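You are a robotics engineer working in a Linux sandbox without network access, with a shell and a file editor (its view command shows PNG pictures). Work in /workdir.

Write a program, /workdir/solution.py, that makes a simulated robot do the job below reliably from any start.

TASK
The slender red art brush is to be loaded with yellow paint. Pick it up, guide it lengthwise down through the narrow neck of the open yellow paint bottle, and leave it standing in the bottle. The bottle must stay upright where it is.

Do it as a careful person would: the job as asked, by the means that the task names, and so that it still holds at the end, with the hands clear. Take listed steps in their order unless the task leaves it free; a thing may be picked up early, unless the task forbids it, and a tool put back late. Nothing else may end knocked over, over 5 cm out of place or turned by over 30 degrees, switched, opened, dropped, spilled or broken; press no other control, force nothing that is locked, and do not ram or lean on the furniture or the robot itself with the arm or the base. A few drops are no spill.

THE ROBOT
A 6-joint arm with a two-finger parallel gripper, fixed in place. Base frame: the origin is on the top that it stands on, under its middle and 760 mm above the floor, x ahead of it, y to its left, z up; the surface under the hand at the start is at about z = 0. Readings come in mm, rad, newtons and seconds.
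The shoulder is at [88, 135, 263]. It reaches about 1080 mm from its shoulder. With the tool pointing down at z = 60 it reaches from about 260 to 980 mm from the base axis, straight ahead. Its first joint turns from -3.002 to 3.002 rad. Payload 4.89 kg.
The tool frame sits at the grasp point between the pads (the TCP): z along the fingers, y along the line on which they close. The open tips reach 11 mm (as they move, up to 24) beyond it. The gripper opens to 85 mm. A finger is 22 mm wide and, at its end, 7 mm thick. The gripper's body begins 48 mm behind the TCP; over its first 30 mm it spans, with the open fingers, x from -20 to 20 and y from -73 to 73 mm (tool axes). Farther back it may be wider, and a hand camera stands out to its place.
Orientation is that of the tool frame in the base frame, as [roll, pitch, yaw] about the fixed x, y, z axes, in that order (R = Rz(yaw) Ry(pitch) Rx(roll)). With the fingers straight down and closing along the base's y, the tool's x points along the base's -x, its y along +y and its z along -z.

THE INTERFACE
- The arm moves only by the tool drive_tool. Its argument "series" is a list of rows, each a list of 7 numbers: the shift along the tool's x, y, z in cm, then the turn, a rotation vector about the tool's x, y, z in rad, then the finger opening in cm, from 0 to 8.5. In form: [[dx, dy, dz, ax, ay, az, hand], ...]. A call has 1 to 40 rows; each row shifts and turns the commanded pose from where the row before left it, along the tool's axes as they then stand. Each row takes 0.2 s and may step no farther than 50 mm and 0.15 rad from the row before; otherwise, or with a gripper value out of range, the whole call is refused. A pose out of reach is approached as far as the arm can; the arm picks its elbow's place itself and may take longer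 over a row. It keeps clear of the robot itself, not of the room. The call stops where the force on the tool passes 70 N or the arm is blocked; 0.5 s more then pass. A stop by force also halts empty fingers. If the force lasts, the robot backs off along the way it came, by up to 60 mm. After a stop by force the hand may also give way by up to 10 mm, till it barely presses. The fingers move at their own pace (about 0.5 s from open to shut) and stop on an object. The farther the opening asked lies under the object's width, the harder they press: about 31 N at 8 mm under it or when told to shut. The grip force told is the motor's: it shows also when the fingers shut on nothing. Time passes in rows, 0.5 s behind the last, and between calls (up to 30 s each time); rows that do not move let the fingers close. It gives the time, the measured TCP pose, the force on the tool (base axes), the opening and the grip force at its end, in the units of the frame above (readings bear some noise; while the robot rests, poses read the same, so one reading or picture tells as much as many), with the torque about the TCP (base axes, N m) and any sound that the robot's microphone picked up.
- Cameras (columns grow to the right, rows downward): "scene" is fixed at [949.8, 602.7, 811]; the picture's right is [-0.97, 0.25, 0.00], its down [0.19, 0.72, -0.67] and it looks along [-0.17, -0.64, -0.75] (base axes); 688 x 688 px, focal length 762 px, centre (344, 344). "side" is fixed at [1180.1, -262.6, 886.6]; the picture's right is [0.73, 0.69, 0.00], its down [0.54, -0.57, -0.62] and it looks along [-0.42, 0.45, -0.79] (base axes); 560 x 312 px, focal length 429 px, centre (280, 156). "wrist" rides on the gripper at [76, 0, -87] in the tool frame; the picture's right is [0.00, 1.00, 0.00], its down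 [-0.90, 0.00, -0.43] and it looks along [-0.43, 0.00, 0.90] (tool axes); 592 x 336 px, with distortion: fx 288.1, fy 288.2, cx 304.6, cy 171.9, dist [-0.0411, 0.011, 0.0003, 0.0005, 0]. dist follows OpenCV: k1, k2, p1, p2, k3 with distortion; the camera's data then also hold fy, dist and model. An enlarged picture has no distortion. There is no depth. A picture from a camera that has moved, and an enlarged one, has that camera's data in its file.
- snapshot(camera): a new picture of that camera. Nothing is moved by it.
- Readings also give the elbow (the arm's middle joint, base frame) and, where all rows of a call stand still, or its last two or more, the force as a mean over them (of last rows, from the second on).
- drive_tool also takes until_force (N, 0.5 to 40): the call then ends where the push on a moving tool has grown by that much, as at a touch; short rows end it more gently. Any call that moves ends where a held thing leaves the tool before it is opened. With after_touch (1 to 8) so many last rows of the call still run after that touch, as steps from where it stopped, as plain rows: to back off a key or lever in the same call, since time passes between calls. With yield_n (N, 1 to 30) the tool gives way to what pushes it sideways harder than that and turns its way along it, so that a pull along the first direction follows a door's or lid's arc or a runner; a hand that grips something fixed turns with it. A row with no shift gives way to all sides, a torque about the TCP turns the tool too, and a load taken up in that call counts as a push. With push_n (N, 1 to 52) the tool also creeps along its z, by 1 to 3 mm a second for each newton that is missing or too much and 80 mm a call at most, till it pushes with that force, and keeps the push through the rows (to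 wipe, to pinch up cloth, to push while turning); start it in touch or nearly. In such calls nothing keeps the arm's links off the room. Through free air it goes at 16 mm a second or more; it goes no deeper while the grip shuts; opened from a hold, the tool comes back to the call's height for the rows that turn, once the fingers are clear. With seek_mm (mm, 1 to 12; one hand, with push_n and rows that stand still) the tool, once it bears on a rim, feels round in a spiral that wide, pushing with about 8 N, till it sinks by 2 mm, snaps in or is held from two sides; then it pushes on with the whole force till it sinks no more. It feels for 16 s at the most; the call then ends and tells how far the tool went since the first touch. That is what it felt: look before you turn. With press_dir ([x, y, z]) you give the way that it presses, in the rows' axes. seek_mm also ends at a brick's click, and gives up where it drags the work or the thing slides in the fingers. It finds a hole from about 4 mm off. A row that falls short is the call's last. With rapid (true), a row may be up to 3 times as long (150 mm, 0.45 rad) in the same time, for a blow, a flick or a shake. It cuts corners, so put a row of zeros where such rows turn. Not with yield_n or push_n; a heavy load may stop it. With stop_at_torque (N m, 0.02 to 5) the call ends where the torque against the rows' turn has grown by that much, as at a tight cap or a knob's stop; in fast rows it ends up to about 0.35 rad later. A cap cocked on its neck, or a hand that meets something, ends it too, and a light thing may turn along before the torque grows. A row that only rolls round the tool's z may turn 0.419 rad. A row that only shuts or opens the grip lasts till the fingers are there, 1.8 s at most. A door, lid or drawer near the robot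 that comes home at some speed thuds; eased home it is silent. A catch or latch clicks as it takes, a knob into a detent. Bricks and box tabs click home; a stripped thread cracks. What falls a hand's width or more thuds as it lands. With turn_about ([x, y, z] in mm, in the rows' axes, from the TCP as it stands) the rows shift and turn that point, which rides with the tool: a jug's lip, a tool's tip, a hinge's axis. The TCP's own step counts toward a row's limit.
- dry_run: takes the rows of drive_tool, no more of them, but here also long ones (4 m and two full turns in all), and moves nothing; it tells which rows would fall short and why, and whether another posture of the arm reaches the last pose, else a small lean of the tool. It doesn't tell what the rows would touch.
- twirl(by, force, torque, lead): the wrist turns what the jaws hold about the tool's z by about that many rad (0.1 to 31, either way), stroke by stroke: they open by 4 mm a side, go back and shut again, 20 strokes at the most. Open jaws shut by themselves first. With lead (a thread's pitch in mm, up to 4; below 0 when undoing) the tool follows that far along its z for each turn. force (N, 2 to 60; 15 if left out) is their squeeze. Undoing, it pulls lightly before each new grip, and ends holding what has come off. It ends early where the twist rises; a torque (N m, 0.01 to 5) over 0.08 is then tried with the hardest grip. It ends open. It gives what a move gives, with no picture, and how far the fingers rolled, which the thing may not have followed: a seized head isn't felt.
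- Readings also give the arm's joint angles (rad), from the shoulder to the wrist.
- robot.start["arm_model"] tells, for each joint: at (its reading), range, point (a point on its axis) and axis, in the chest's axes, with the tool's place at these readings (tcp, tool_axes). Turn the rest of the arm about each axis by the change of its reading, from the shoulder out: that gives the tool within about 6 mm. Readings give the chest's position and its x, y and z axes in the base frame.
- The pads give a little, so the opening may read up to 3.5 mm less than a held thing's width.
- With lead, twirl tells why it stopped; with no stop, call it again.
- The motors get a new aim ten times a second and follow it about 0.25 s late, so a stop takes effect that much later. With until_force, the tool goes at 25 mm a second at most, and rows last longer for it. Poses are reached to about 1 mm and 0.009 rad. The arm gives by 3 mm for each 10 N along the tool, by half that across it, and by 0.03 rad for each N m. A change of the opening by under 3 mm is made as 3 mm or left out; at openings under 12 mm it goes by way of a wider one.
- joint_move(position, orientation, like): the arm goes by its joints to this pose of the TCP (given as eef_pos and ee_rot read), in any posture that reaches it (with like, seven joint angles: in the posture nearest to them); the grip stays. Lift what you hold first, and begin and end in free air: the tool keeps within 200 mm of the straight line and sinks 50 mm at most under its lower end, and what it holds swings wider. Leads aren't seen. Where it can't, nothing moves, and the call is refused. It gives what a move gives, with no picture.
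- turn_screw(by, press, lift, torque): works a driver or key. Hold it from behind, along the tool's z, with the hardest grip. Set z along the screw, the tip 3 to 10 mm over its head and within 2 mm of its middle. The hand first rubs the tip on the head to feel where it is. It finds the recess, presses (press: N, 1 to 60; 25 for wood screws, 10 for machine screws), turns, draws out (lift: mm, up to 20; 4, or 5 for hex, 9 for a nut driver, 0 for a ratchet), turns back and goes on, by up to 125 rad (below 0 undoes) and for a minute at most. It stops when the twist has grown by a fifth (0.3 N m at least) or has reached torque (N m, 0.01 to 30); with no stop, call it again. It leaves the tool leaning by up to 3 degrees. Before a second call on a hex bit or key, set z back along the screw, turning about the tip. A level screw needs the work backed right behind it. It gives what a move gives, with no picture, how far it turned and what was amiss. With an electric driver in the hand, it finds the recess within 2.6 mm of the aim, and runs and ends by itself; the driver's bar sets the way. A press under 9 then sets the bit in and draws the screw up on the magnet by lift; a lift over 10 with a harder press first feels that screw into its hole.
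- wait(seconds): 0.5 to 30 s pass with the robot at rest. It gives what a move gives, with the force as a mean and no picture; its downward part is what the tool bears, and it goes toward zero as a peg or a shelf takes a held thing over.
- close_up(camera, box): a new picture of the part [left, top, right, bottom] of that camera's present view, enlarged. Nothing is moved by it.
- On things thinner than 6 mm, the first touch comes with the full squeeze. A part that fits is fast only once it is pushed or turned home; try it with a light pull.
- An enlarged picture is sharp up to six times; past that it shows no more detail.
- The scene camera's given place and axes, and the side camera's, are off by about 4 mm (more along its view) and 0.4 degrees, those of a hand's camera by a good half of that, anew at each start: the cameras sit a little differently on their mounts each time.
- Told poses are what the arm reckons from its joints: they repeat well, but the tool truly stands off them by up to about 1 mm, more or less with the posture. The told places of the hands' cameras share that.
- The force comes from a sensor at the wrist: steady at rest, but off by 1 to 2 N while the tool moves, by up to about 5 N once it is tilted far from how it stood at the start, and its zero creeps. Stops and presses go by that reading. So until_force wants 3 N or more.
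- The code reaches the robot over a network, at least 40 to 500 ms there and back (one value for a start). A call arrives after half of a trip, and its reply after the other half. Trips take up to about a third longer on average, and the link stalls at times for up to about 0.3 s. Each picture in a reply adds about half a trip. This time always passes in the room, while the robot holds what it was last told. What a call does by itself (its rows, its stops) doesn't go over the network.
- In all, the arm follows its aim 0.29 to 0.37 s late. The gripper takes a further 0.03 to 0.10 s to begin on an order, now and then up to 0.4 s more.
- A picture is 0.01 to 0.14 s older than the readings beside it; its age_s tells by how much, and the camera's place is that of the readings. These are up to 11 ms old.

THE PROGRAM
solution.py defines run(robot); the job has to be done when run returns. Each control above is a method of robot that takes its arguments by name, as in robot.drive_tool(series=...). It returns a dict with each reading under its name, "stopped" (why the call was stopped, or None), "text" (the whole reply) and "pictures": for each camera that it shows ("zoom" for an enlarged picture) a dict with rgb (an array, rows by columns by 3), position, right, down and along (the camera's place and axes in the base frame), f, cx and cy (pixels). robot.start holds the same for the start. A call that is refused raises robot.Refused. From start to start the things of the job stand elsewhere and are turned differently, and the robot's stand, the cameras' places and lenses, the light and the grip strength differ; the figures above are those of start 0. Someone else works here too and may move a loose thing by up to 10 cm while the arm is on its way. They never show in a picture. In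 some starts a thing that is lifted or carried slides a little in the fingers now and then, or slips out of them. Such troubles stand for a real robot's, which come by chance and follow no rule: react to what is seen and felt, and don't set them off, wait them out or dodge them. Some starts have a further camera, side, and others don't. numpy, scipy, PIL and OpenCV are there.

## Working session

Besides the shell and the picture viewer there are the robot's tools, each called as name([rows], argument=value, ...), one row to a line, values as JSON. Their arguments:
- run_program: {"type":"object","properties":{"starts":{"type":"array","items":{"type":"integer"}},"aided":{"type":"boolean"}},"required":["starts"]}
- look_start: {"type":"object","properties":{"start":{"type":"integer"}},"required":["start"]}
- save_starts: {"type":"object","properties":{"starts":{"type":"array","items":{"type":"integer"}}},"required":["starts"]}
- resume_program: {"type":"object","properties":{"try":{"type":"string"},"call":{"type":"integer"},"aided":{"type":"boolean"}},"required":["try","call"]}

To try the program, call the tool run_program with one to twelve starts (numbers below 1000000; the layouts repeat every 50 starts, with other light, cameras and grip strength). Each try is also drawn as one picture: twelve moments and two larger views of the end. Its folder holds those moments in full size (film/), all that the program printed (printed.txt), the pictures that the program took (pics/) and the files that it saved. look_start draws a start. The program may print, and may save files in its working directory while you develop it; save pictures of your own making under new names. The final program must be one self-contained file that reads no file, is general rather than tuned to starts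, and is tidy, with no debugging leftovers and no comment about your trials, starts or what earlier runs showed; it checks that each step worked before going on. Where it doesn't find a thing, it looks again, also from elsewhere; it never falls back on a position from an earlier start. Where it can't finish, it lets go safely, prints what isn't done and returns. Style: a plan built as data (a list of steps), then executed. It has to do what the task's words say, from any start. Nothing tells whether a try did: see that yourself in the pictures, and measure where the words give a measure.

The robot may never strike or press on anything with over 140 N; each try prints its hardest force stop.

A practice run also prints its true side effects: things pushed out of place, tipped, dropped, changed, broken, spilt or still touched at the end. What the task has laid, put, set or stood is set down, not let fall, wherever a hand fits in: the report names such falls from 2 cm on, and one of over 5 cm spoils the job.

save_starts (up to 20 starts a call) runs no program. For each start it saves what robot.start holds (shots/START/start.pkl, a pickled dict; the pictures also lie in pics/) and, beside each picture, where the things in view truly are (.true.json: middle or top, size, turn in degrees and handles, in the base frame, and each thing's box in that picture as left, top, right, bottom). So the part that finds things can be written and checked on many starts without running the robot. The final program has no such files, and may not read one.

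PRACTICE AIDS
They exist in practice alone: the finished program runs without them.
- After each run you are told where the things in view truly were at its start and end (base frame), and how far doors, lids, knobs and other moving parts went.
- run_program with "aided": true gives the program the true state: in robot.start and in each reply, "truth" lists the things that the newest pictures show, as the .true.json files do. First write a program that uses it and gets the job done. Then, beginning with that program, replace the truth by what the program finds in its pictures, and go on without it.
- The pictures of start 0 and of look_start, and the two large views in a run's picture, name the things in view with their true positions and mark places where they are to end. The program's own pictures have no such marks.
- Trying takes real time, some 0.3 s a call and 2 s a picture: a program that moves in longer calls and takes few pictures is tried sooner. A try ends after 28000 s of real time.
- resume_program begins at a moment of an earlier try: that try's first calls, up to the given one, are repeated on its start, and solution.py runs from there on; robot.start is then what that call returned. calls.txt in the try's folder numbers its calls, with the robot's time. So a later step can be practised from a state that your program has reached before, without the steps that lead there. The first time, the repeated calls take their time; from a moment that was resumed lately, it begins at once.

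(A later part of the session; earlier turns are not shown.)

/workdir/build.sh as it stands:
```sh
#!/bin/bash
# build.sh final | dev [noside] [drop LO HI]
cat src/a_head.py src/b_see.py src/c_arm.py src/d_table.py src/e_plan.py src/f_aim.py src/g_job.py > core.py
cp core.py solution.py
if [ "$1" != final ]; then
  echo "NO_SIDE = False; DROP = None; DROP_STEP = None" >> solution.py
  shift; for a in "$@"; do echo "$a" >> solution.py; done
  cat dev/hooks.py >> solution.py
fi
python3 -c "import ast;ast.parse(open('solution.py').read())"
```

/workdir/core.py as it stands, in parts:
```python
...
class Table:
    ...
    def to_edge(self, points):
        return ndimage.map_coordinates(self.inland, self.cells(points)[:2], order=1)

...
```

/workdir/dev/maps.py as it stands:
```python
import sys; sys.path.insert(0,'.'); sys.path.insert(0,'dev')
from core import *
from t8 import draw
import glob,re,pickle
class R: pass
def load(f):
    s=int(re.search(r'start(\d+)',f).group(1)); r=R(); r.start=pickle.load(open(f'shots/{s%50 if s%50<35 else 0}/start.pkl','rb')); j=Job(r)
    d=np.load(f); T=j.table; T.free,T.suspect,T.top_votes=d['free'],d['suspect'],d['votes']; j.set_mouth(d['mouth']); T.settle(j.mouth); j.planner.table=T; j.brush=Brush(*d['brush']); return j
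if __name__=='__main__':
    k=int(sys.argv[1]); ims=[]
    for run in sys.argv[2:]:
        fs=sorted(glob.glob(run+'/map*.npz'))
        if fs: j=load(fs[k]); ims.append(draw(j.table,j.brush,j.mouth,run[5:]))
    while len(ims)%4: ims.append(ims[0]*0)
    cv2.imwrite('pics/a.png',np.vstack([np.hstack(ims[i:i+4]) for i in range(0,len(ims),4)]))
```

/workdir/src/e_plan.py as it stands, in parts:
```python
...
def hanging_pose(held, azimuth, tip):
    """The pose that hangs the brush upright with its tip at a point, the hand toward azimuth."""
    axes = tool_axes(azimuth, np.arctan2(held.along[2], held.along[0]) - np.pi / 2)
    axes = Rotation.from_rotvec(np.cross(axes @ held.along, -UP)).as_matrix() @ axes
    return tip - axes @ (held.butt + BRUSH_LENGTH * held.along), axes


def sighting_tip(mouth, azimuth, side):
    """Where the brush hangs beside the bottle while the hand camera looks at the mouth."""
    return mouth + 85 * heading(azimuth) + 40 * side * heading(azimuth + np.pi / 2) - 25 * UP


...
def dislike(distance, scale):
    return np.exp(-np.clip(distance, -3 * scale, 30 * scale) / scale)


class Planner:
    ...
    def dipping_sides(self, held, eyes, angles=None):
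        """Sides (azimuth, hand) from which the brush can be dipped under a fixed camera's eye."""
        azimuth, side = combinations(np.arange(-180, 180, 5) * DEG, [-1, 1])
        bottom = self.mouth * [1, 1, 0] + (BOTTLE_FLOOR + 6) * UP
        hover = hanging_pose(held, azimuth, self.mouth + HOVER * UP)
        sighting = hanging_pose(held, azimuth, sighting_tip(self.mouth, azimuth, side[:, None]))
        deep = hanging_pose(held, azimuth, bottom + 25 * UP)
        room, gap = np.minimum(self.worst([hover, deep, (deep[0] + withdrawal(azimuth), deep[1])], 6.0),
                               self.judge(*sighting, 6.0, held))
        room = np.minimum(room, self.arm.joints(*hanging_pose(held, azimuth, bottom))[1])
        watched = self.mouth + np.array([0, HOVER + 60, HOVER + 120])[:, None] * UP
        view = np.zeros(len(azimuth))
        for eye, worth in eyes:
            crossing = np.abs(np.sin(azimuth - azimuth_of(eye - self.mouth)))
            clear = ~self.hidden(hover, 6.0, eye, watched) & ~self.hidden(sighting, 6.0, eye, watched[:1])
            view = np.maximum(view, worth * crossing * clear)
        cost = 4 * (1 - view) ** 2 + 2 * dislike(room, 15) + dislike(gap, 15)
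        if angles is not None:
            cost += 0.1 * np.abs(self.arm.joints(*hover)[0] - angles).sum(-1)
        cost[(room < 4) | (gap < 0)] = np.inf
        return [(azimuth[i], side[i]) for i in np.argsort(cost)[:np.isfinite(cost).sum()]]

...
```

run_program(starts=[22,5,6,8,10,12,14,16], aided=true)

```text
start 22: the program ran to its end; ended at 136 s after 97 calls; force stops 0; side effects: none; picture: runs/008_start22/film.png
truly, at the start (base frame, mm): art brush middle [1063.0, 57.0, 5.0], turned -101.0 degrees; yellow paint bottle middle [877.0, -68.0, 77.0], turned -65.0 degrees; torch gas wheel middle [200.0, 266.0, 162.0], turned to 0.0 degrees (shut 0.0, open 120.0); torch igniter button middle [200.0, 239.0, 135.0], slid to -0.0 (shut 0.0, open 6.0)
truly, at the end (base frame, mm): art brush middle [879.0, -73.0, 116.0], turned 108.0 degrees; yellow paint bottle middle [877.0, -68.0, 77.0], turned -65.0 degrees; pencil middle [594.0, 0.0, 4.0], turned 0.0 degrees; yellow paint bottle cap middle [580.0, 130.0, 9.0], turned 0.0 degrees
truly, parts that move: torch gas wheel turns from 0 (shut) to 120 (open) degrees: 0 at the start, 0 to 0 on the way, 0 at the end; torch igniter button slides from 0 (shut) to 6 (open) mm: -0 at the start, -0 to -0 on the way, -0 at the end; dial turns from 0 (shut) to 355 (open) degrees: 0 at the start, 0 to 0 on the way, 0 at the end
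pick up the brush: the brush no longer lies where it was seen
The brush stands in the yellow paint bottle.

start 5: the program ran to its end; ended at 163 s after 104 calls; force stops 0; side effects: none; picture: runs/008_start5/film.png
truly, at the start (base frame, mm): art brush middle [979.0, 21.0, 5.0], turned -161.0 degrees; yellow paint bottle middle [709.0, 109.0, 77.0], turned -58.0 degrees; pencil middle [573.0, 0.0, 4.0], turned 0.0 degrees
truly, at the end (base frame, mm): art brush middle [706.0, 104.0, 116.0], turned 56.0 degrees; yellow paint bottle middle [709.0, 109.0, 77.0], turned -58.0 degrees; pencil middle [573.0, 0.0, 4.0], turned 0.0 degrees; yellow paint bottle cap middle [580.0, 130.0, 9.0], turned 0.0 degrees; white paint cup middle [865.0, 233.0, 40.0], turned 0.0 degrees
pick up the brush: the brush no longer lies where it was seen
The brush stands in the yellow paint bottle.

start 6: the program ran to its end; ended at 74 s after 57 calls; force stops 0; side effects: none; picture: runs/008_start6/film.png
truly, at the start (base frame, mm): art brush middle [895.0, -7.0, 5.0], turned 96.0 degrees; yellow paint bottle middle [631.0, 70.0, 77.0], turned -5.0 degrees
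truly, at the end (base frame, mm): art brush middle [628.0, 75.0, 116.0], turned -69.0 degrees; yellow paint bottle middle [631.0, 70.0, 77.0], turned -5.0 degrees; white paint cup middle [815.0, 233.0, 40.0], turned 0.0 degrees; layered paint cup middle [622.0, 386.0, 40.0], turned 0.0 degrees; yellow paint bottle cap middle [530.0, 130.0, 9.0], turned 0.0 degrees; orange-tipped stir stick middle [898.0, 377.0, 54.0], turned -125.0 degrees; paint-stained planner sheet middle [644.0, 417.0, 0.0], its own corners [[481.0, 212.0, 0.0], [790.0, 199.0, 0.0], [807.0, 623.0, 0.0], [499.0, 636.0, 0.0]], 100% lying open; orange paint cup middle [905.0, 387.0, 40.0], turned 0.0 degrees; pencil middle [538.0, 0.0, 4.0], turned 0.0 degrees
The brush stands in the yellow paint bottle.

start 8: the program ran to its end; ended at 204 s after 139 calls; force stops 0; side effects: none; picture: runs/008_start8/film.png
truly, at the start (base frame, mm): art brush middle [999.0, 6.0, 5.0], turned -93.0 degrees; yellow paint bottle middle [849.0, -107.0, 77.0], turned 15.0 degrees
truly, at the end (base frame, mm): art brush middle [853.0, -109.0, 116.0], turned 151.0 degrees; yellow paint bottle middle [849.0, -107.0, 77.0], turned 15.0 degrees; pencil middle [604.0, 0.0, 4.0], turned 0.0 degrees; yellow paint bottle cap middle [580.0, 130.0, 9.0], turned 0.0 degrees; white paint cup middle [865.0, 233.0, 40.0], turned 0.0 degrees
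truly, parts that move: kitchen scale tare button slides from 0 (shut) to 2 (open) mm: -0 at the start, -0 to -0 on the way, -0 at the end
lay the brush ready: the brush no longer lies where it was seen
lay the brush ready: the brush has slipped out of the fingers
pick up the brush: the brush has slipped out of the fingers
The brush stands in the yellow paint bottle.

start 10: the program ran to its end; ended at 111 s after 83 calls; force stops 0; side effects: none; picture: runs/008_start10/film.png
truly, at the start (base frame, mm): art brush middle [945.0, 56.0, 5.0], turned 130.0 degrees; yellow paint bottle middle [738.0, 151.0, 77.0], turned -58.0 degrees
truly, at the end (base frame, mm): art brush middle [732.0, 149.0, 116.0], turned 21.0 degrees; yellow paint bottle middle [738.0, 151.0, 77.0], turned -58.0 degrees; pencil middle [598.0, 0.0, 4.0], turned 0.0 degrees; yellow paint bottle cap middle [580.0, 130.0, 9.0], turned 0.0 degrees; white paint cup middle [865.0, 233.0, 40.0], turned 0.0 degrees; layered paint cup middle [672.0, 386.0, 40.0], turned 0.0 degrees
The brush stands in the yellow paint bottle.

start 12: the program ran to its end; ended at 118 s after 83 calls; force stops 0; side effects: none; picture: runs/008_start12/film.png
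truly, at the start (base frame, mm): art brush middle [946.0, -9.0, 5.0], turned -129.0 degrees; yellow paint bottle middle [691.0, -96.0, 77.0], turned 155.0 degrees
truly, at the end (base frame, mm): art brush middle [689.0, -91.0, 116.0], turned -47.0 degrees; yellow paint bottle middle [691.0, -96.0, 77.0], turned 155.0 degrees; pencil middle [554.0, 0.0, 4.0], turned 0.0 degrees; yellow paint bottle cap middle [580.0, 130.0, 9.0], turned 0.0 degrees
The brush stands in the yellow paint bottle.

start 14: the program ran to its end; ended at 150 s after 103 calls; force stops 0; side effects: none; picture: runs/008_start14/film.png
truly, at the start (base frame, mm): art brush middle [916.0, -25.0, 5.0], turned -150.0 degrees; yellow paint bottle middle [911.0, 117.0, 77.0], turned -110.0 degrees; layered paint cup middle [622.0, 386.0, 40.0], turned 0.0 degrees; yellow paint bottle cap middle [530.0, 130.0, 9.0], turned 0.0 degrees
truly, at the end (base frame, mm): art brush middle [908.0, 112.0, 116.0], turned 55.0 degrees; yellow paint bottle middle [911.0, 117.0, 77.0], turned -110.0 degrees; white paint cup middle [815.0, 233.0, 40.0], turned 0.0 degrees; orange paint cup middle [905.0, 387.0, 40.0], turned 0.0 degrees; layered paint cup middle [622.0, 386.0, 40.0], turned 0.0 degrees; paint-stained planner sheet middle [644.0, 417.0, 0.0], its own corners [[481.0, 212.0, 0.0], [790.0, 199.0, 0.0], [807.0, 623.0, 0.0], [499.0, 636.0, 0.0]], 100% lying open; yellow paint bottle cap middle [530.0, 130.0, 9.0], turned 0.0 degrees; drained green cup middle [915.0, 501.0, 40.0], turned 0.0 degrees; white-tipped stir stick middle [1134.0, 244.0, 54.0], turned 45.0 degrees; nearly empty white cup middle [1125.0, 235.0, 40.0], turned 0.0 degrees
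pick up the brush: the brush no longer lies where it was seen
The brush stands in the yellow paint bottle.

start 16: the program ran to its end; ended at 71 s after 57 calls; force stops 0; side effects: none; picture: runs/008_start16/film.png
truly, at the start (base frame, mm): art brush middle [677.0, -94.0, 5.0], turned 7.0 degrees; yellow paint bottle middle [628.0, 114.0, 77.0], turned -109.0 degrees; torch gas wheel middle [150.0, 266.0, 162.0], turned to 0.0 degrees (shut 0.0, open 120.0)
truly, at the end (base frame, mm): art brush middle [630.0, 119.0, 116.0], turned -99.0 degrees; yellow paint bottle middle [628.0, 114.0, 77.0], turned -109.0 degrees; yellow paint bottle cap middle [530.0, 130.0, 9.0], turned 0.0 degrees; torch gas wheel middle [150.0, 266.0, 162.0], turned to 0.0 degrees (shut 0.0, open 120.0); layered paint cup middle [622.0, 386.0, 40.0], turned 0.0 degrees; pencil middle [258.0, 0.0, 4.0], turned 0.0 degrees; gas torch middle [150.0, 292.0, 78.0], turned 0.0 degrees; white paint cup middle [815.0, 233.0, 40.0], turned 0.0 degrees
truly, parts that move: torch gas wheel turns from 0 (shut) to 120 (open) degrees: 0 at the start, 0 to 0 on the way, 0 at the end
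The brush stands in the yellow paint bottle.
```

```bash
cd /workdir && grep -H "GRIP\|FOUND" runs/008*/log.txt | cut -c10-200; cut -c1-220 runs/008_start8/log.txt; python3 dev/maps.py 0 runs/008_*
```

```text
start10/log.txt:  FOUND [1020.5  -33.8    4.7] 130.0 centre err [ 3.2 -3.6 -0.3] true yaw 130.0 z [0.0, 10.0]
start10/log.txt:  GRIP st 125 skew 0 flip 0 lean -8 open 20 room,gap [64.1 33.2]
start10/log.txt:  GRIP st 48 skew 0 flip 0 lean 40 open 24 room,gap [93.9 24.3]
start12/log.txt:  FOUND [1017.1   75.9    4.7] -129.6 centre err [-0.6 -1.7 -0.3] true yaw -129.0 z [0.0, 10.0]
start12/log.txt:  GRIP st 125 skew 0 flip 180 lean 8 open 20 room,gap [70.3 33.2]
start12/log.txt:  GRIP st 48 skew 0 flip 0 lean 40 open 24 room,gap [109.7  25.7]
start14/log.txt:  FOUND [1011.9   30.3    4.7] -150.5 centre err [-2.  -0.1 -0.3] true yaw -150.0 z [0.0, 10.0]
start14/log.txt:  GRIP st 125 skew 0 flip 180 lean 0 open 20 room,gap [84.2 32.2]
start14/log.txt:  GRIP st 48 skew 0 flip 0 lean 40 open 24 room,gap [111.9  25.7]
start14/log.txt:  FOUND [771.1 -44.3   4.7] 118.2 centre err [ 1.9 -2.1 -0.3] true yaw 117.0 z [-3.0, 12.0]
start14/log.txt:  GRIP st 48 skew 0 flip 0 lean 40 open 24 room,gap [121.2  25.7]
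start16/log.txt:  FOUND [ 560.5 -107.8    4.7] 6.5 centre err [-4.8 -1.  -0.3] true yaw 7.0 z [0.0, 10.0]
start16/log.txt:  GRIP st 48 skew 7 flip 0 lean 35 open 24 room,gap [119.6  18.9]
start22/log.txt:  FOUND [1088.1  166.6    4.7] -100.4 centre err [ 4.8 -1.1 -0.3] true yaw -101.0 z [0.0, 10.0]
start22/log.txt:  GRIP st 195 skew -21 flip 180 lean 48 open 29 room,gap [ 5.7 11.4]
start22/log.txt:  GRIP st 48 skew 0 flip 0 lean 40 open 24 room,gap [44.2 25.7]
start22/log.txt:  FOUND [828.5  85.8   4.7] -134.3 centre err [ 2.   6.2 -0.3] true yaw -135.0 z [-1.0, 11.0]
start22/log.txt:  GRIP st 48 skew 0 flip 0 lean 35 open 24 room,gap [67.8 28. ]
start5/log.txt:  FOUND [1086.1   57.1    4.7] -161.7 centre err [ 0.3  0.7 -0.3] true yaw -161.0 z [0.0, 10.0]
start5/log.txt:  GRIP st 139 skew 0 flip 180 lean 8 open 20 room,gap [64.9 33.2]
start5/log.txt:  GRIP st 48 skew 0 flip 0 lean 40 open 24 room,gap [94.3 24.2]
start5/log.txt:  FOUND [805.  -93.4   4.7] 90.9 centre err [-0.8 -2.9 -0.3] true yaw 90.0 z [-1.0, 11.0]
start5/log.txt:  GRIP st 48 skew 0 flip 0 lean 40 open 24 room,gap [103.5  25.7]
start6/log.txt:  FOUND [ 904.1 -121.     4.7] 95.1 centre err [-1.  -2.  -0.3] true yaw 96.0 z [0.0, 10.0]
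start6/log.txt:  GRIP st 48 skew -7 flip 0 lean 40 open 24 room,gap [55.1 25.7]
start8/log.txt:  FOUND [1002.   123.3    4.7] -92.6 centre err [-2.2  4.9 -0.3] true yaw -93.0 z [0.0, 10.0]
start8/log.txt:  GRIP st 125 skew -14 flip 180 lean 32 open 26 room,gap [18.8 22.6]
start8/log.txt:  FOUND [1034.7  122.4    4.7] -80.8 centre err [-4.3  2.3  0.7] true yaw -82.0 z [-3.0, 11.0]
start8/log.txt:  GRIP st 111 skew 28 flip 0 lean 40 open 33 room,gap [ 5.3 25.7]
start8/log.txt:  FOUND [954.6 105.2   4.7] -50.1 centre err [-2.1  3.9  0.7] true yaw -51.0 z [-3.0, 11.0]
start8/log.txt:  GRIP st 48 skew 0 flip 0 lean 40 open 24 room,gap [68.  25.7]
start8/log.txt:  FOUND [953.2 104.8   4.7] -50.6 centre err [-4.4  1.9  0.7] true yaw -52.0 z [-3.0, 11.0]
start8/log.txt:  GRIP st 48 skew 0 flip 0 lean 40 open 24 room,gap [68.8 25.7]
STEP find the bottle
STEP find the brush
  #4 drive t=8 22 [960.3, 66.2, 228.5] w 85.3 F [-1.1, 0.1, 0.1]  
  #6 drive t=9 2 [940.5, 31.5, 228.5] w 85.3 F [-0.5, 1.1, -0.4]  
  FOUND [1002.   123.3    4.7] -92.6 centre err [-2.2  4.9 -0.3] true yaw -93.0 z [0.0, 10.0]
STEP survey the table
  #8 drive t=13 7 [858.8, -29.7, 354.5] w 85.3 F [-1.2, -0.2, -0.1]  
  #10 drive t=15 2 [820.6, -40.2, 354.0] w 85.3 F [-0.7, 0.1, -0.1]  
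  #13 drive t=19 8 [859.4, 230.3, 396.6] w 85.3 F [-1.6, 1.0, 0.2]  
  #15 drive t=20 2 [839.3, 195.3, 396.3] w 85.3 F [-2.1, 1.6, -1.0]  
  #17 drive t=31 40 [831.6, 3.9, 421.8] w 85.3 F [-0.8, 0.4, -0.3]  
  #18 drive t=33 5 [826.5, -19.2, 428.3] w 85.3 F [-0.3, 0.6, -0.6]  
  #20 drive t=34 2 [846.8, -53.5, 428.5] w 85.3 F [-0.2, 0.4, -0.3]  
STEP lay the brush ready
  GRIP st 125 skew -14 flip 180 lean 32 open 26 room,gap [18.8 22.6]
  #22 drive t=39 9 [995.0, -4.5, 136.6] w 26.1 F [0.2, 0.5, 0.7]  
  LOOK #25 [1002.5  121.2    4.7] -92.6 centre err [-1.6  2.9 -0.3] true yaw -93.0 z [0.0, 10.0]
  #26 drive t=42 5 [996.3, -7.5, 71.0] w 26.1 F [0.4, 0.3, -0.4]  
  LOOK #27 [1002.5  121.2    4.7] -92.6 centre err [-58.6  -0.1   0.7] true yaw -83.0 z [-3.0, 12.0]
lay the brush ready: the brush no longer lies where it was seen
  #28 drive t=44 4 [996.2, -7.4, 129.9] w 26.1 F [1.1, 0.8, -1.1]  
STEP find the brush
  #29 drive t=45 5 [938.3, -21.7, 230.3] w 85.3 F [0.2, 0.1, -0.3]  
  #31 drive t=47 2 [966.7, -49.5, 230.1] w 84.7 F [-0.8, 0.8, -0.4]  
  FOUND [1034.7  122.4    4.7] -80.8 centre err [-4.3  2.3  0.7] true yaw -82.0 z [-3.0, 11.0]
STEP survey the table
  #33 drive t=51 8 [767.0, -201.8, 378.8] w 84.7 F [0.7, 0.8, 0.1]  
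  #35 drive t=52 2 [801.6, -221.8, 378.9] w 84.7 F [-0.2, 1.4, -0.2]  
  #38 drive t=59 19 [883.7, 102.1, 406.2] w 84.7 F [-0.8, 0.5, -0.2]  
  #40 drive t=60 2 [883.5, 141.8, 406.5] w 84.7 F [-1.1, 0.4, -0.1]  
  #42 drive t=66 19 [865.3, 163.8, 395.6] w 85.3 F [-2.5, 0.2, 0.1]  
  #44 drive t=68 2 [830.3, 143.5, 395.7] w 84.7 F [-2.1, 1.0, -0.2]  
STEP lay the brush ready
  GRIP st 111 skew 28 flip 0 lean 40 open 33 room,gap [ 5.3 25.7]
  #46 drive t=73 10 [1048.6, 18.8, 135.3] w 33.6 F [-2.9, 1.3, -0.4]  
  LOOK #48 [1038.2  126.     4.7] -80.9 centre err [-1.   5.9  0.7] true yaw -82.0 z [-3.0, 11.0]
  #49 drive t=75 5 [1051.7, 22.5, 70.7] w 33.6 F [-3.3, 1.4, -0.2]  
  LOOK #50 [1038.5  125.     4.7] -81.0 centre err [-0.9  4.9  0.7] true yaw -82.0 z [-3.0, 11.0]
  #51 drive t=78 9 [1052.6, 20.1, 29.9] w 33.6 F [-2.7, 1.4, -0.1]  
  LOOK #52 [1038.5  125.     4.7] -81.0 centre err [-0.9  4.9  0.7] true yaw -82.0 z [-3.0, 11.0]
  #53 drive t=81 8 [1052.1, 21.3, 25.9] w 33.6 F [-2.2, 1.3, 1.0] stopped in row 8: the force on the tool changed by as much a 
  #54 drive t=82 1 [1052.1, 21.3, 25.9] w 33.6 F [-2.7, 1.6, 1.0]  
  #55 drive t=83 2 [1052.7, 20.9, 26.6] w 8.1 F [-2.5, 1.8, 1.1]  
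  #56 drive t=85 5 [1026.8, 20.9, 70.8] w 0.0 F [-3.1, 1.2, -0.8] stopped in row 5: the held thing left the tool; the commande 
lay the brush ready: the brush has slipped out of the fingers
  #57 drive t=87 4 [1026.4, 20.9, 130.3] w 0.0 F [-3.1, 1.4, -1.2]  
STEP find the brush
  #58 drive t=89 5 [975.9, 123.4, 253.3] w 85.3 F [-1.8, 0.9, -0.6]  
  #60 drive t=90 2 [948.2, 94.8, 253.2] w 85.3 F [-1.5, 1.2, -0.4]  
  FOUND [954.6 105.2   4.7] -50.1 centre err [-2.1  3.9  0.7] true yaw -51.0 z [-3.0, 11.0]
STEP survey the table
  #62 drive t=94 5 [848.9, -42.5, 353.5] w 85.3 F [-0.9, -0.1, 0.1]  
  #64 drive t=95 2 [810.5, -52.0, 353.4] w 85.3 F [-1.1, -0.1, 0.3]  
  #67 drive t=100 12 [833.3, 11.2, 406.8] w 85.3 F [-0.3, -0.2, -0.5]  
  #69 drive t=102 2 [813.5, 45.8, 407.1] w 85.3 F [-0.2, 0.4, -0.1]  
STEP lay the brush ready
STEP pick up the brush
  GRIP st 48 skew 0 flip 0 lean 40 open 24 room,gap [68.  25.7]
  #71 drive t=107 17 [980.1, 74.1, 135.2] w 24.1 F [-3.0, 0.8, 0.1]  
  LOOK #74 [954.5 106.3   4.7] -50.1 centre err [-2.3  5.1  0.7] true yaw -51.0 z [-3.0, 11.0]
  #75 drive t=110 5 [981.1, 74.7, 69.9] w 24.1 F [-2.8, 1.1, -0.1]  
  LOOK #76 [954.9 105.4   4.7] -50.2 centre err [-2.   4.   0.7] true yaw -51.0 z [-3.0, 11.0]
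  #77 drive t=113 9 [980.3, 73.4, 29.9] w 24.1 F [-2.2, 1.3, 0.2]  
  LOOK #78 [954.6 106.4   4.7] -50.2 centre err [-2.5  5.   0.7] true yaw -51.0 z [-3.0, 11.0]
  #79 drive t=115 8 [980.6, 74.5, 26.4] w 24.1 F [-2.2, 1.8, 1.0] stopped in row 8: the force on the tool changed by as much a 
  #80 drive t=116 1 [980.7, 74.5, 26.4] w 24.1 F [-2.2, 0.8, 0.0]  
  #81 drive t=118 2 [980.6, 74.6, 26.5] w 4.9 F [-2.8, 1.3, 0.0]  
  #82 drive t=119 4 [980.2, 74.5, 71.2] w 0.0 F [-2.7, 1.6, -0.6] stopped in row 4: the held thing left the tool; the commande 
pick up the brush: the brush has slipped out of the fingers
  #83 drive t=121 4 [980.3, 74.3, 130.6] w 0.0 F [-2.4, 1.2, -1.0]  
STEP find the brush
  #84 drive t=130 40 [964.6, 26.7, 216.4] w 85.3 F [-0.7, 0.3, -0.2]  
  #85 drive t=131 4 [960.5, 23.3, 228.6] w 85.3 F [-1.2, 0.5, -0.4]  
  #87 drive t=133 2 [970.6, -15.6, 229.7] w 85.3 F [-0.4, 0.5, -0.3]  
  FOUND [953.2 104.8   4.7] -50.6 centre err [-4.4  1.9  0.7] true yaw -52.0 z [-3.0, 11.0]
STEP survey the table
  #89 drive t=136 7 [783.1, -81.2, 403.0] w 85.3 F [-0.4, 1.0, -0.3]  
  #91 drive t=138 2 [783.4, -120.8, 402.7] w 85.3 F [-0.9, 1.0, 0.2]  
  #94 drive t=142 7 [879.1, 107.1, 428.3] w 85.3 F [-1.0, 0.3, 0.2]  
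  #96 drive t=144 2 [889.7, 67.9, 428.8] w 85.3 F [-1.0, 0.8, -0.2]  
STEP lay the brush ready
STEP pick up the brush
  GRIP st 48 skew 0 flip 0 lean 40 open 24 room,gap [68.8 25.7]
  #98 drive t=154 40 [980.4, 71.2, 158.7] w 24.4 F [-2.2, 1.0, 0.3]  
  #99 drive t=155 4 [979.5, 73.1, 136.3] w 24.4 F [-3.3, 1.1, 0.1]  
  LOOK #102 [956.  107.2   4.7] -50.7 centre err [-1.7  4.1  0.7] true yaw -52.0 z [-3.0, 11.0]
  #103 drive t=158 5 [981.2, 75.6, 70.8] w 24.4 F [-3.4, 0.7, 0.1]  
  LOOK #104 [956.2 107.3   4.7] -50.8 centre err [-1.7  4.1  0.7] true yaw -52.0 z [-3.0, 11.0]
  #105 drive t=161 9 [981.9, 75.5, 29.2] w 24.4 F [-3.1, 1.1, 0.6]  
  LOOK #106 [955.6 108.1   4.7] -50.8 centre err [-2.4  4.9  0.7] true yaw -52.0 z [-3.0, 11.0]
  #107 drive t=164 7 [982.0, 75.9, 26.1] w 24.4 F [-3.2, 0.9, 1.3] stopped in row 7: the force on the tool changed by as much a 
  #108 drive t=165 1 [982.0, 75.9, 26.1] w 24.4 F [-2.8, 1.1, 0.6]  
  #109 drive t=166 2 [982.0, 76.0, 26.3] w 4.9 F [-2.4, 1.3, 0.8]  
  #110 drive t=168 4 [981.8, 76.1, 71.3] w 4.9 F [-2.6, 1.0, -0.5]  
STEP bring it to the bottle
  #111 drive t=175 32 [733.6, -88.2, 312.4] w 4.9 F [-2.5, 2.4, -0.8]  
  FIT mouth ['wrist', 'scene', 'side'] lines ['scene', 'side', 'wrist'] ferrule ['scene', 'side', 'wrist'] misfit 1.0
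  AIM #118 off 98.9 tip [750.  -95.4 122.3] pitch -1.1 yaw 0.4 slide 5.9 mouth [ 848.9 -107.   153.3] centre err [-0.1  1.   0.8] true yaw 98.0 z [122.0, 347.0] mouth err [-0.1  0. ]
  side 150.0 1
STEP aim at the mouth
  #119 drive t=180 8 [829.0, -93.8, 365.7] w 4.9 F [-3.5, 2.6, -0.6]  
  FIT mouth ['wrist', 'scene', 'side'] lines ['scene', 'side', 'wrist'] ferrule ['scene', 'side', 'wrist'] misfit 1.1
  AIM #124 off 1.2 tip [ 849.5 -105.8  177. ] pitch -0.9 yaw 0.5 slide 5.1 mouth [ 848.7 -106.6  153.3] centre err [0.  1.5 0.5] true yaw 44.0 z [176.0, 401.0] mouth err [-0.3  0.4]
STEP lower it to the bottom
  #125 drive t=183 4 [829.2, -95.4, 348.5] w 4.9 F [-2.8, 3.0, -0.2]  
  #126 drive t=186 9 [829.1, -95.1, 306.5] w 4.9 F [-2.6, 2.1, -0.1]  
  FIT mouth ['wrist', 'scene', 'side'] lines ['scene', 'side', 'wrist'] ferrule ['scene', 'side', 'wrist'] misfit 1.1
  AIM #131 off 0.4 tip [ 848.  -106.8  116.6] pitch -1.0 yaw 0.5 slide 6.1 mouth [ 848.6 -106.5  153.3] centre err [0.6 1.3 0.1] true yaw 71.0 z [116.0, 342.0] mouth err [-0.4  0.5]
  #132 drive t=190 10 [829.3, -94.9, 260.6] w 4.9 F [-3.2, 2.5, 0.0]  
  #133 drive t=193 9 [829.0, -95.5, 217.6] w 4.9 F [-3.4, 1.7, 0.0]  
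  #134 drive t=198 23 [829.1, -95.8, 195.1] w 4.9 F [-2.6, 2.1, -0.3] stopped in row 20: the force on the tool changed by as much  
STEP let go
  #135 drive t=199 2 [829.1, -95.8, 195.1] w 44.1 F [-3.0, 1.8, -0.5]  
  #136 drive t=201 7 [750.2, -50.3, 234.8] w 44.1 F [-2.4, 2.1, -0.6]  
STEP check that it stands
STEP set it down if it fell in
STEP clear the hand away
  #139 drive t=204 5 [724.6, -35.2, 334.7] w 44.1 F [-3.0, 2.9, -1.0]  
The brush stands in the yellow paint bottle.
```

View /workdir/pics/a.png

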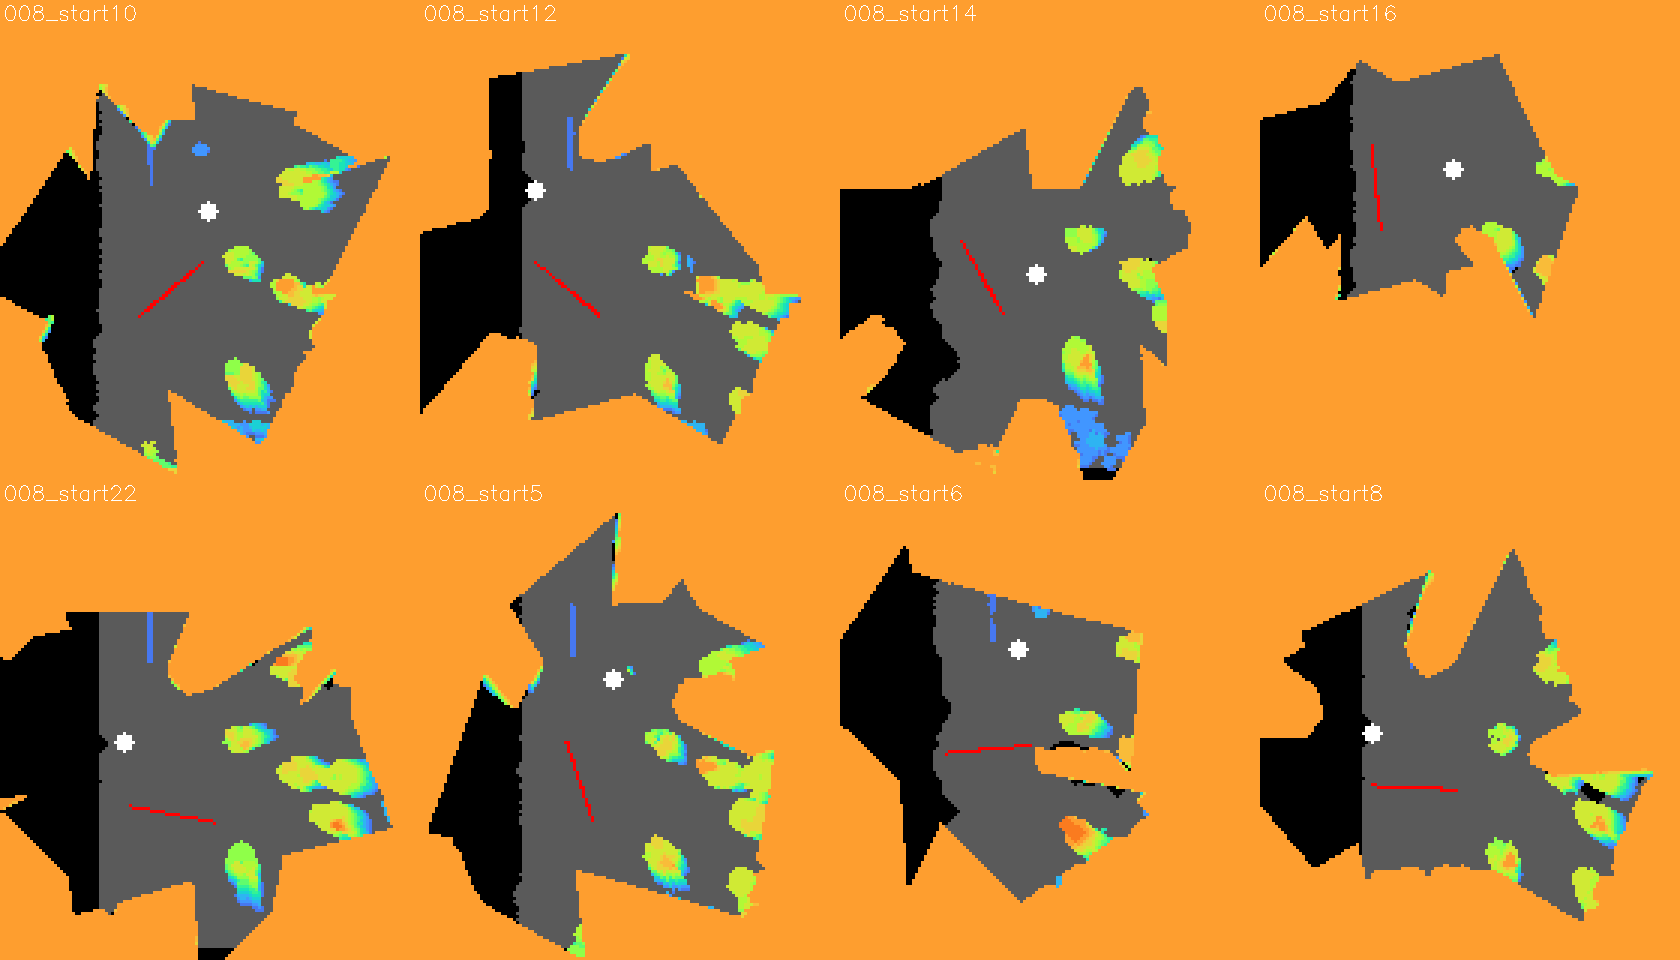

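```bash
cd /workdir && python3 - <<'E'
p='src/e_plan.py'; s=open(p).read()
s=s.replace("""        sighting = hanging_pose(held, azimuth, sighting_tip(self.mouth, azimuth, side[:, None]))
""","""        beside = sighting_tip(self.mouth, azimuth, side[:, None])
        sighting = hanging_pose(held, azimuth, beside)
""")
s=s.replace("""+ 2 * dislike(room, 15) + dislike(gap, 15)
        if angles is not None:""","""+ 2 * dislike(room, 15) + dislike(gap, 15)
        cost += 1.5 * dislike(self.table.to_edge(beside), 70)
        if angles is not None:""")
open(p,'w').write(s)
E
./build.sh dev "DROP=(5,48)" "DROP_STEP=('bring it to the bottle','aim at the mouth','lower it to the bottom')"
```

```text
(no output)
```

run_program(starts=[1,2,3,6,7,9,13,17,19,21,23,32], aided=true)

```text
start 1: the program ran to its end; ended at 131 s after 97 calls; force stops 0; side effects: none; picture: runs/009_start1/film.png
truly, at the start (base frame, mm): art brush middle [708.0, -39.0, 5.0], turned 135.0 degrees; yellow paint bottle middle [488.0, 117.0, 77.0], turned 139.0 degrees
truly, at the end (base frame, mm): art brush middle [486.0, 112.0, 116.0], turned 95.0 degrees; yellow paint bottle middle [488.0, 117.0, 77.0], turned 139.0 degrees; yellow paint bottle cap middle [580.0, 130.0, 9.0], turned 0.0 degrees; layered paint cup middle [672.0, 386.0, 40.0], turned 0.0 degrees; paint-stained planner sheet middle [694.0, 417.0, 0.0], its own corners [[531.0, 212.0, 0.0], [840.0, 199.0, 0.0], [857.0, 623.0, 0.0], [549.0, 636.0, 0.0]], 100% lying open; white paint cup middle [865.0, 233.0, 40.0], turned 0.0 degrees; pencil middle [457.0, 0.0, 4.0], turned 0.0 degrees; torch gas wheel middle [200.0, 266.0, 162.0], turned to 0.0 degrees (shut 0.0, open 120.0); torch igniter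 button middle [200.0, 239.0, 135.0], slid to -0.0 (shut 0.0, open 6.0)
truly, parts that move: torch gas wheel turns from 0 (shut) to 120 (open) degrees: 0 at the start, 0 to 0 on the way, 0 at the end; torch igniter button slides from 0 (shut) to 6 (open) mm: -0 at the start, -0 to -0 on the way, -0 at the end; butane can stem slides from 0 (shut) to 3 (open) mm: -0 at the start, -0 to -0 on the way, -0 at the end
bring it to the bottle: the brush has slipped out of the fingers
check that it stands: the brush is not seen standing in the bottle
The brush stands in the yellow paint bottle.

start 2: the program ran to its end; ended at 111 s after 86 calls; force stops 0; side effects: none; picture: runs/009_start2/film.png
truly, at the start (base frame, mm): art brush middle [1012.0, 196.0, 5.0], turned 57.0 degrees; yellow paint bottle middle [870.0, -87.0, 77.0], turned -105.0 degrees
truly, at the end (base frame, mm): art brush middle [865.0, -87.0, 116.0], turned 16.0 degrees; yellow paint bottle middle [870.0, -87.0, 77.0], turned -106.0 degrees; pencil middle [623.0, 0.0, 4.0], turned 0.0 degrees; white paint cup middle [815.0, 233.0, 40.0], turned 0.0 degrees; yellow paint bottle cap middle [530.0, 130.0, 9.0], turned 0.0 degrees
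truly, parts that move: kitchen scale tare button slides from 0 (shut) to 2 (open) mm: -0 at the start, -0 to -0 on the way, -0 at the end
pick up the brush: the brush no longer lies where it was seen
lower it to the bottom: the brush has slipped out of the fingers
The brush stands in the yellow paint bottle.

start 3: the program ran to its end; ended at 335 s after 226 calls; force stops 0; side effects: none; picture: runs/009_start3/film.png
truly, at the start (base frame, mm): art brush middle [788.0, 11.0, 5.0], turned -85.0 degrees; yellow paint bottle middle [466.0, 88.0, 77.0], turned 69.0 degrees; yellow paint bottle cap middle [530.0, 130.0, 9.0], turned 0.0 degrees; pencil middle [491.0, 0.0, 4.0], turned 0.0 degrees
truly, at the end (base frame, mm): art brush middle [463.0, 85.0, 116.0], turned 34.0 degrees; yellow paint bottle middle [466.0, 88.0, 77.0], turned 69.0 degrees; torch gas wheel middle [150.0, 266.0, 162.0], turned to 0.0 degrees (shut 0.0, open 120.0); torch igniter button middle [150.0, 239.0, 135.0], slid to -0.0 (shut 0.0, open 6.0); gas torch middle [150.0, 292.0, 78.0], turned 0.0 degrees; yellow paint bottle cap middle [530.0, 130.0, 9.0], turned 0.0 degrees; pencil middle [491.0, 0.0, 4.0], turned 0.0 degrees; butane refill can middle [50.0, 210.0, 85.0], turned 12.0 degrees
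truly, parts that move: torch gas wheel turns from 0 (shut) to 120 (open) degrees: 0 at the start, 0 to 0 on the way, 0 at the end; torch igniter button slides from 0 (shut) to 6 (open) mm: -0 at the start, -0 to -0 on the way, -0 at the end
pick up the brush: the brush no longer lies where it was seen
bring it to the bottle: the brush has slipped out of the fingers
check that it stands: the brush is not seen standing in the bottle
bring it to the bottle: the brush has slipped out of the fingers
check that it stands: the brush is not seen standing in the bottle
pick up the brush: the brush has slipped out of the fingers
bring it to the bottle: the brush has slipped out of the fingers
check that it stands: the brush is not seen standing in the bottle
pick up the brush: the brush has slipped out of the fingers
The brush stands in the yellow paint bottle.

start 6: the program ran to its end; ended at 131 s after 107 calls; force stops 0; side effects: art brush was dropped, not set down; picture: runs/009_start6/film.png
truly, at the start (base frame, mm): art brush middle [895.0, -7.0, 5.0], turned 96.0 degrees; yellow paint bottle middle [631.0, 70.0, 77.0], turned -5.0 degrees
truly, at the end (base frame, mm): art brush middle [636.0, 69.0, 116.0], turned 166.0 degrees; yellow paint bottle middle [631.0, 70.0, 77.0], turned -5.0 degrees; pencil middle [538.0, 0.0, 4.0], turned 0.0 degrees; yellow paint bottle cap middle [530.0, 130.0, 9.0], turned 0.0 degrees
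truly, parts that move: torch gas wheel turns from 0 (shut) to 120 (open) degrees: 0 at the start, 0 to 0 on the way, 0 at the end
aim at the mouth: the brush has slipped out of the fingers
check that it stands: the brush is not seen standing in the bottle
The brush stands in the yellow paint bottle.

start 7: the program ran to its end; ended at 295 s after 218 calls; force stops 0; side effects: none; picture: runs/009_start7/film.png
truly, at the start (base frame, mm): art brush middle [1014.0, 81.0, 5.0], turned -76.0 degrees; yellow paint bottle middle [796.0, -15.0, 77.0], turned 77.0 degrees; yellow paint bottle cap middle [580.0, 130.0, 9.0], turned 0.0 degrees; torch gas wheel middle [200.0, 266.0, 162.0], turned to 0.0 degrees (shut 0.0, open 120.0)
truly, at the end (base frame, mm): art brush middle [798.0, -12.0, 116.0], turned -133.0 degrees; yellow paint bottle middle [796.0, -15.0, 77.0], turned 77.0 degrees; pencil middle [654.0, 0.0, 4.0], turned 0.0 degrees; yellow paint bottle cap middle [580.0, 130.0, 9.0], turned 0.0 degrees; white paint cup middle [865.0, 233.0, 40.0], turned 0.0 degrees; layered paint cup middle [672.0, 386.0, 40.0], turned 0.0 degrees
truly, parts that move: torch gas wheel turns from 0 (shut) to 120 (open) degrees: 0 at the start, 0 to 0 on the way, 0 at the end; kitchen scale tare button slides from 0 (shut) to 2 (open) mm: -0 at the start, -0 to -0 on the way, -0 at the end; dial turns from 0 (shut) to 355 (open) degrees: 0 at the start, 0 to 0 on the way, 0 at the end
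pick up the brush: the brush no longer lies where it was seen
lay the brush ready: the brush has slipped out of the fingers
bring it to the bottle: the brush has slipped out of the fingers
check that it stands: the brush is not seen standing in the bottle
bring it to the bottle: the brush has slipped out of the fingers
check that it stands: the brush is not seen standing in the bottle
pick up the brush: the brush no longer lies where it was seen
The brush stands in the yellow paint bottle.

start 9: the program ran to its end; ended at 74 s after 59 calls; force stops 0; side effects: none; picture: runs/009_start9/film.png
truly, at the start (base frame, mm): art brush middle [613.0, 15.0, 5.0], turned 34.0 degrees; yellow paint bottle middle [355.0, 97.0, 77.0], turned -94.0 degrees
truly, at the end (base frame, mm): art brush middle [351.0, 95.0, 116.0], turned -10.0 degrees; yellow paint bottle middle [355.0, 97.0, 77.0], turned -94.0 degrees; yellow paint bottle cap middle [530.0, 130.0, 9.0], turned 0.0 degrees; torch gas wheel middle [150.0, 266.0, 162.0], turned to 0.0 degrees (shut 0.0, open 120.0); torch igniter button middle [150.0, 239.0, 135.0], slid to -0.0 (shut 0.0, open 6.0); layered paint cup middle [622.0, 386.0, 40.0], turned 0.0 degrees; gas torch middle [150.0, 292.0, 78.0], turned 0.0 degrees; pencil middle [271.0, 0.0, 4.0], turned 0.0 degrees; butane can stem middle [50.0, 210.0, 176.0], slid to -0.0 (shut 0.0, open 3.0)
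truly, parts that move: torch gas wheel turns from 0 (shut) to 120 (open) degrees: 0 at the start, 0 to 0 on the way, 0 at the end; torch igniter button slides from 0 (shut) to 6 (open) mm: -0 at the start, -0 to -0 on the way, -0 at the end; butane can stem slides from 0 (shut) to 3 (open) mm: -0 at the start, -0 to -0 on the way, -0 at the end
lower it to the bottom: the brush has slipped out of the fingers
The brush stands in the yellow paint bottle.

start 13: the program ran to its end; ended at 122 s after 91 calls; force stops 0; side effects: none; picture: runs/009_start13/film.png
truly, at the start (base frame, mm): art brush middle [885.0, -36.0, 5.0], turned 3.0 degrees; yellow paint bottle middle [845.0, 17.0, 77.0], turned 95.0 degrees
truly, at the end (base frame, mm): art brush middle [850.0, 16.0, 116.0], turned 138.0 degrees; yellow paint bottle middle [845.0, 17.0, 77.0], turned 95.0 degrees; pencil middle [594.0, 0.0, 4.0], turned 0.0 degrees; yellow paint bottle cap middle [580.0, 130.0, 9.0], turned 0.0 degrees; white paint cup middle [865.0, 233.0, 40.0], turned 0.0 degrees; layered paint cup middle [672.0, 386.0, 40.0], turned 0.0 degrees
bring it to the bottle: the brush has slipped out of the fingers
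check that it stands: the brush is not seen standing in the bottle
The brush stands in the yellow paint bottle.

start 17: the program ran to its end; ended at 161 s after 136 calls; force stops 0; side effects: none; picture: runs/009_start17/film.png
truly, at the start (base frame, mm): art brush middle [816.0, -37.0, 5.0], turned -101.0 degrees; yellow paint bottle middle [806.0, 167.0, 77.0], turned -109.0 degrees; white paint cup middle [665.0, 233.0, 40.0], turned 0.0 degrees; layered paint cup middle [472.0, 386.0, 40.0], turned 0.0 degrees; yellow paint bottle cap middle [380.0, 130.0, 9.0], turned 0.0 degrees; orange-tipped stir stick middle [748.0, 377.0, 54.0], turned -125.0 degrees
truly, at the end (base frame, mm): art brush middle [808.0, 172.0, 116.0], turned -125.0 degrees; yellow paint bottle middle [806.0, 167.0, 77.0], turned -109.0 degrees; white paint cup middle [665.0, 233.0, 40.0], turned 0.0 degrees; orange-tipped stir stick middle [748.0, 377.0, 54.0], turned -125.0 degrees; orange paint cup middle [755.0, 387.0, 40.0], turned 0.0 degrees; pencil middle [441.0, 0.0, 4.0], turned 0.0 degrees; yellow paint bottle cap middle [380.0, 130.0, 9.0], turned 0.0 degrees; layered paint cup middle [472.0, 386.0, 40.0], turned 0.0 degrees; white-tipped stir stick middle [984.0, 244.0, 54.0], turned 45.0 degrees; nearly empty white cup middle [975.0, 235.0, 40.0], turned 0.0 degrees
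truly, parts that move: dial turns from 0 (shut) to 355 (open) degrees: 0 at the start, 0 to 0 on the way, 0 at the end; kitchen scale tare button slides from 0 (shut) to 2 (open) mm: -0 at the start, -0 to -0 on the way, -0 at the end
pick up the brush: the brush no longer lies where it was seen
bring it to the bottle: the brush has slipped out of the fingers
check that it stands: the brush is not seen standing in the bottle
The brush stands in the yellow paint bottle.

start 19: the program ran to its end; ended at 151 s after 92 calls; force stops 0; side effects: none; picture: runs/009_start19/film.png
truly, at the start (base frame, mm): art brush middle [911.0, -5.0, 5.0], turned -15.0 degrees; yellow paint bottle middle [939.0, 82.0, 77.0], turned 172.0 degrees
truly, at the end (base frame, mm): art brush middle [943.0, 84.0, 116.0], turned -141.0 degrees; yellow paint bottle middle [939.0, 82.0, 77.0], turned 172.0 degrees; white paint cup middle [815.0, 233.0, 40.0], turned 0.0 degrees; pencil middle [542.0, 0.0, 4.0], turned 0.0 degrees; yellow paint bottle cap middle [530.0, 130.0, 9.0], turned 0.0 degrees; orange-tipped stir stick middle [898.0, 377.0, 54.0], turned -125.0 degrees
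bring it to the bottle: the brush has slipped out of the fingers
check that it stands: the brush is not seen standing in the bottle
The brush stands in the yellow paint bottle.

start 21: the program ran to its end; ended at 147 s after 123 calls; force stops 0; side effects: none; picture: runs/009_start21/film.png
truly, at the start (base frame, mm): art brush middle [824.0, 39.0, 5.0], turned 110.0 degrees; yellow paint bottle middle [626.0, -63.0, 77.0], turned -16.0 degrees; layered paint cup middle [622.0, 386.0, 40.0], turned 0.0 degrees; yellow paint bottle cap middle [530.0, 130.0, 9.0], turned 0.0 degrees; torch gas wheel middle [150.0, 266.0, 162.0], turned to 0.0 degrees (shut 0.0, open 120.0); torch igniter button middle [150.0, 239.0, 135.0], slid to -0.0 (shut 0.0, open 6.0); paint-stained planner sheet middle [644.0, 417.0, 0.0], its own corners [[481.0, 212.0, 0.0], [790.0, 199.0, 0.0], [807.0, 623.0, 0.0], [499.0, 636.0, 0.0]], 100% lying open
truly, at the end (base frame, mm): art brush middle [627.0, -59.0, 116.0], turned -102.0 degrees; yellow paint bottle middle [626.0, -63.0, 77.0], turned -16.0 degrees; pencil middle [470.0, 12.0, 4.0], turned 14.0 degrees; yellow paint bottle cap middle [530.0, 130.0, 9.0], turned 0.0 degrees
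truly, parts that move: torch gas wheel turns from 0 (shut) to 120 (open) degrees: 0 at the start, 0 to 0 on the way, 0 at the end; torch igniter button slides from 0 (shut) to 6 (open) mm: -0 at the start, -0 to -0 on the way, -0 at the end
pick up the brush: the brush no longer lies where it was seen
aim at the mouth: the brush has slipped out of the fingers
check that it stands: the brush is not seen standing in the bottle
The brush stands in the yellow paint bottle.

start 23: the program ran to its end; ended at 150 s after 102 calls; force stops 0; side effects: none; picture: runs/009_start23/film.png
truly, at the start (base frame, mm): art brush middle [916.0, 109.0, 5.0], turned 143.0 degrees; yellow paint bottle middle [651.0, 64.0, 77.0], turned 109.0 degrees; yellow paint bottle cap middle [580.0, 130.0, 9.0], turned 0.0 degrees; layered paint cup middle [672.0, 386.0, 40.0], turned 0.0 degrees; pencil middle [540.0, 0.0, 4.0], turned 0.0 degrees; white paint cup middle [865.0, 233.0, 40.0], turned 0.0 degrees
truly, at the end (base frame, mm): art brush middle [623.0, 80.0, 107.0], turned 149.0 degrees; yellow paint bottle middle [651.0, 64.0, 77.0], turned 109.0 degrees; yellow paint bottle cap middle [580.0, 130.0, 9.0], turned 0.0 degrees; pencil middle [540.0, 0.0, 4.0], turned 0.0 degrees; torch gas wheel middle [200.0, 266.0, 162.0], turned to 0.0 degrees (shut 0.0, open 120.0); layered paint cup middle [672.0, 386.0, 40.0], turned 0.0 degrees
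truly, parts that move: torch gas wheel turns from 0 (shut) to 120 (open) degrees: 0 at the start, 0 to 0 on the way, 0 at the end
lay the brush ready: the brush no longer lies where it was seen
aim at the mouth: the brush has slipped out of the fingers
The brush stands in the yellow paint bottle.

start 32: the program ran to its end; ended at 167 s after 122 calls; force stops 0; side effects: none; picture: runs/009_start32/film.png
truly, at the start (base frame, mm): art brush middle [1021.0, 61.0, 5.0], turned 34.0 degrees; yellow paint bottle middle [1080.0, 233.0, 77.0], turned -116.0 degrees
truly, at the end (base frame, mm): art brush middle [1075.0, 229.0, 116.0], turned 50.0 degrees; yellow paint bottle middle [1080.0, 233.0, 77.0], turned -116.0 degrees; white paint cup middle [865.0, 233.0, 40.0], turned 0.0 degrees; orange-tipped stir stick middle [948.0, 377.0, 54.0], turned -125.0 degrees; orange paint cup middle [955.0, 387.0, 40.0], turned 0.0 degrees; white-tipped stir stick middle [1184.0, 244.0, 54.0], turned 45.0 degrees; nearly empty white cup middle [1175.0, 235.0, 40.0], turned 0.0 degrees; teal-tipped stir stick middle [1082.0, 486.0, 54.0], turned 38.0 degrees; teal paint cup middle [1072.0, 478.0, 40.0], turned 0.0 degrees; drained green cup middle [965.0, 501.0, 40.0], turned 0.0 degrees
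truly, parts that move: kitchen scale tare button slides from 0 (shut) to 2 (open) mm: -0 at the start, -0 to -0 on the way, -0 at the end; dial turns from 0 (shut) to 355 (open) degrees: 0 at the start, 0 to 0 on the way, 0 at the end
bring it to the bottle: the brush has slipped out of the fingers
check that it stands: the brush is not seen standing in the bottle
The brush stands in the yellow paint bottle.
```

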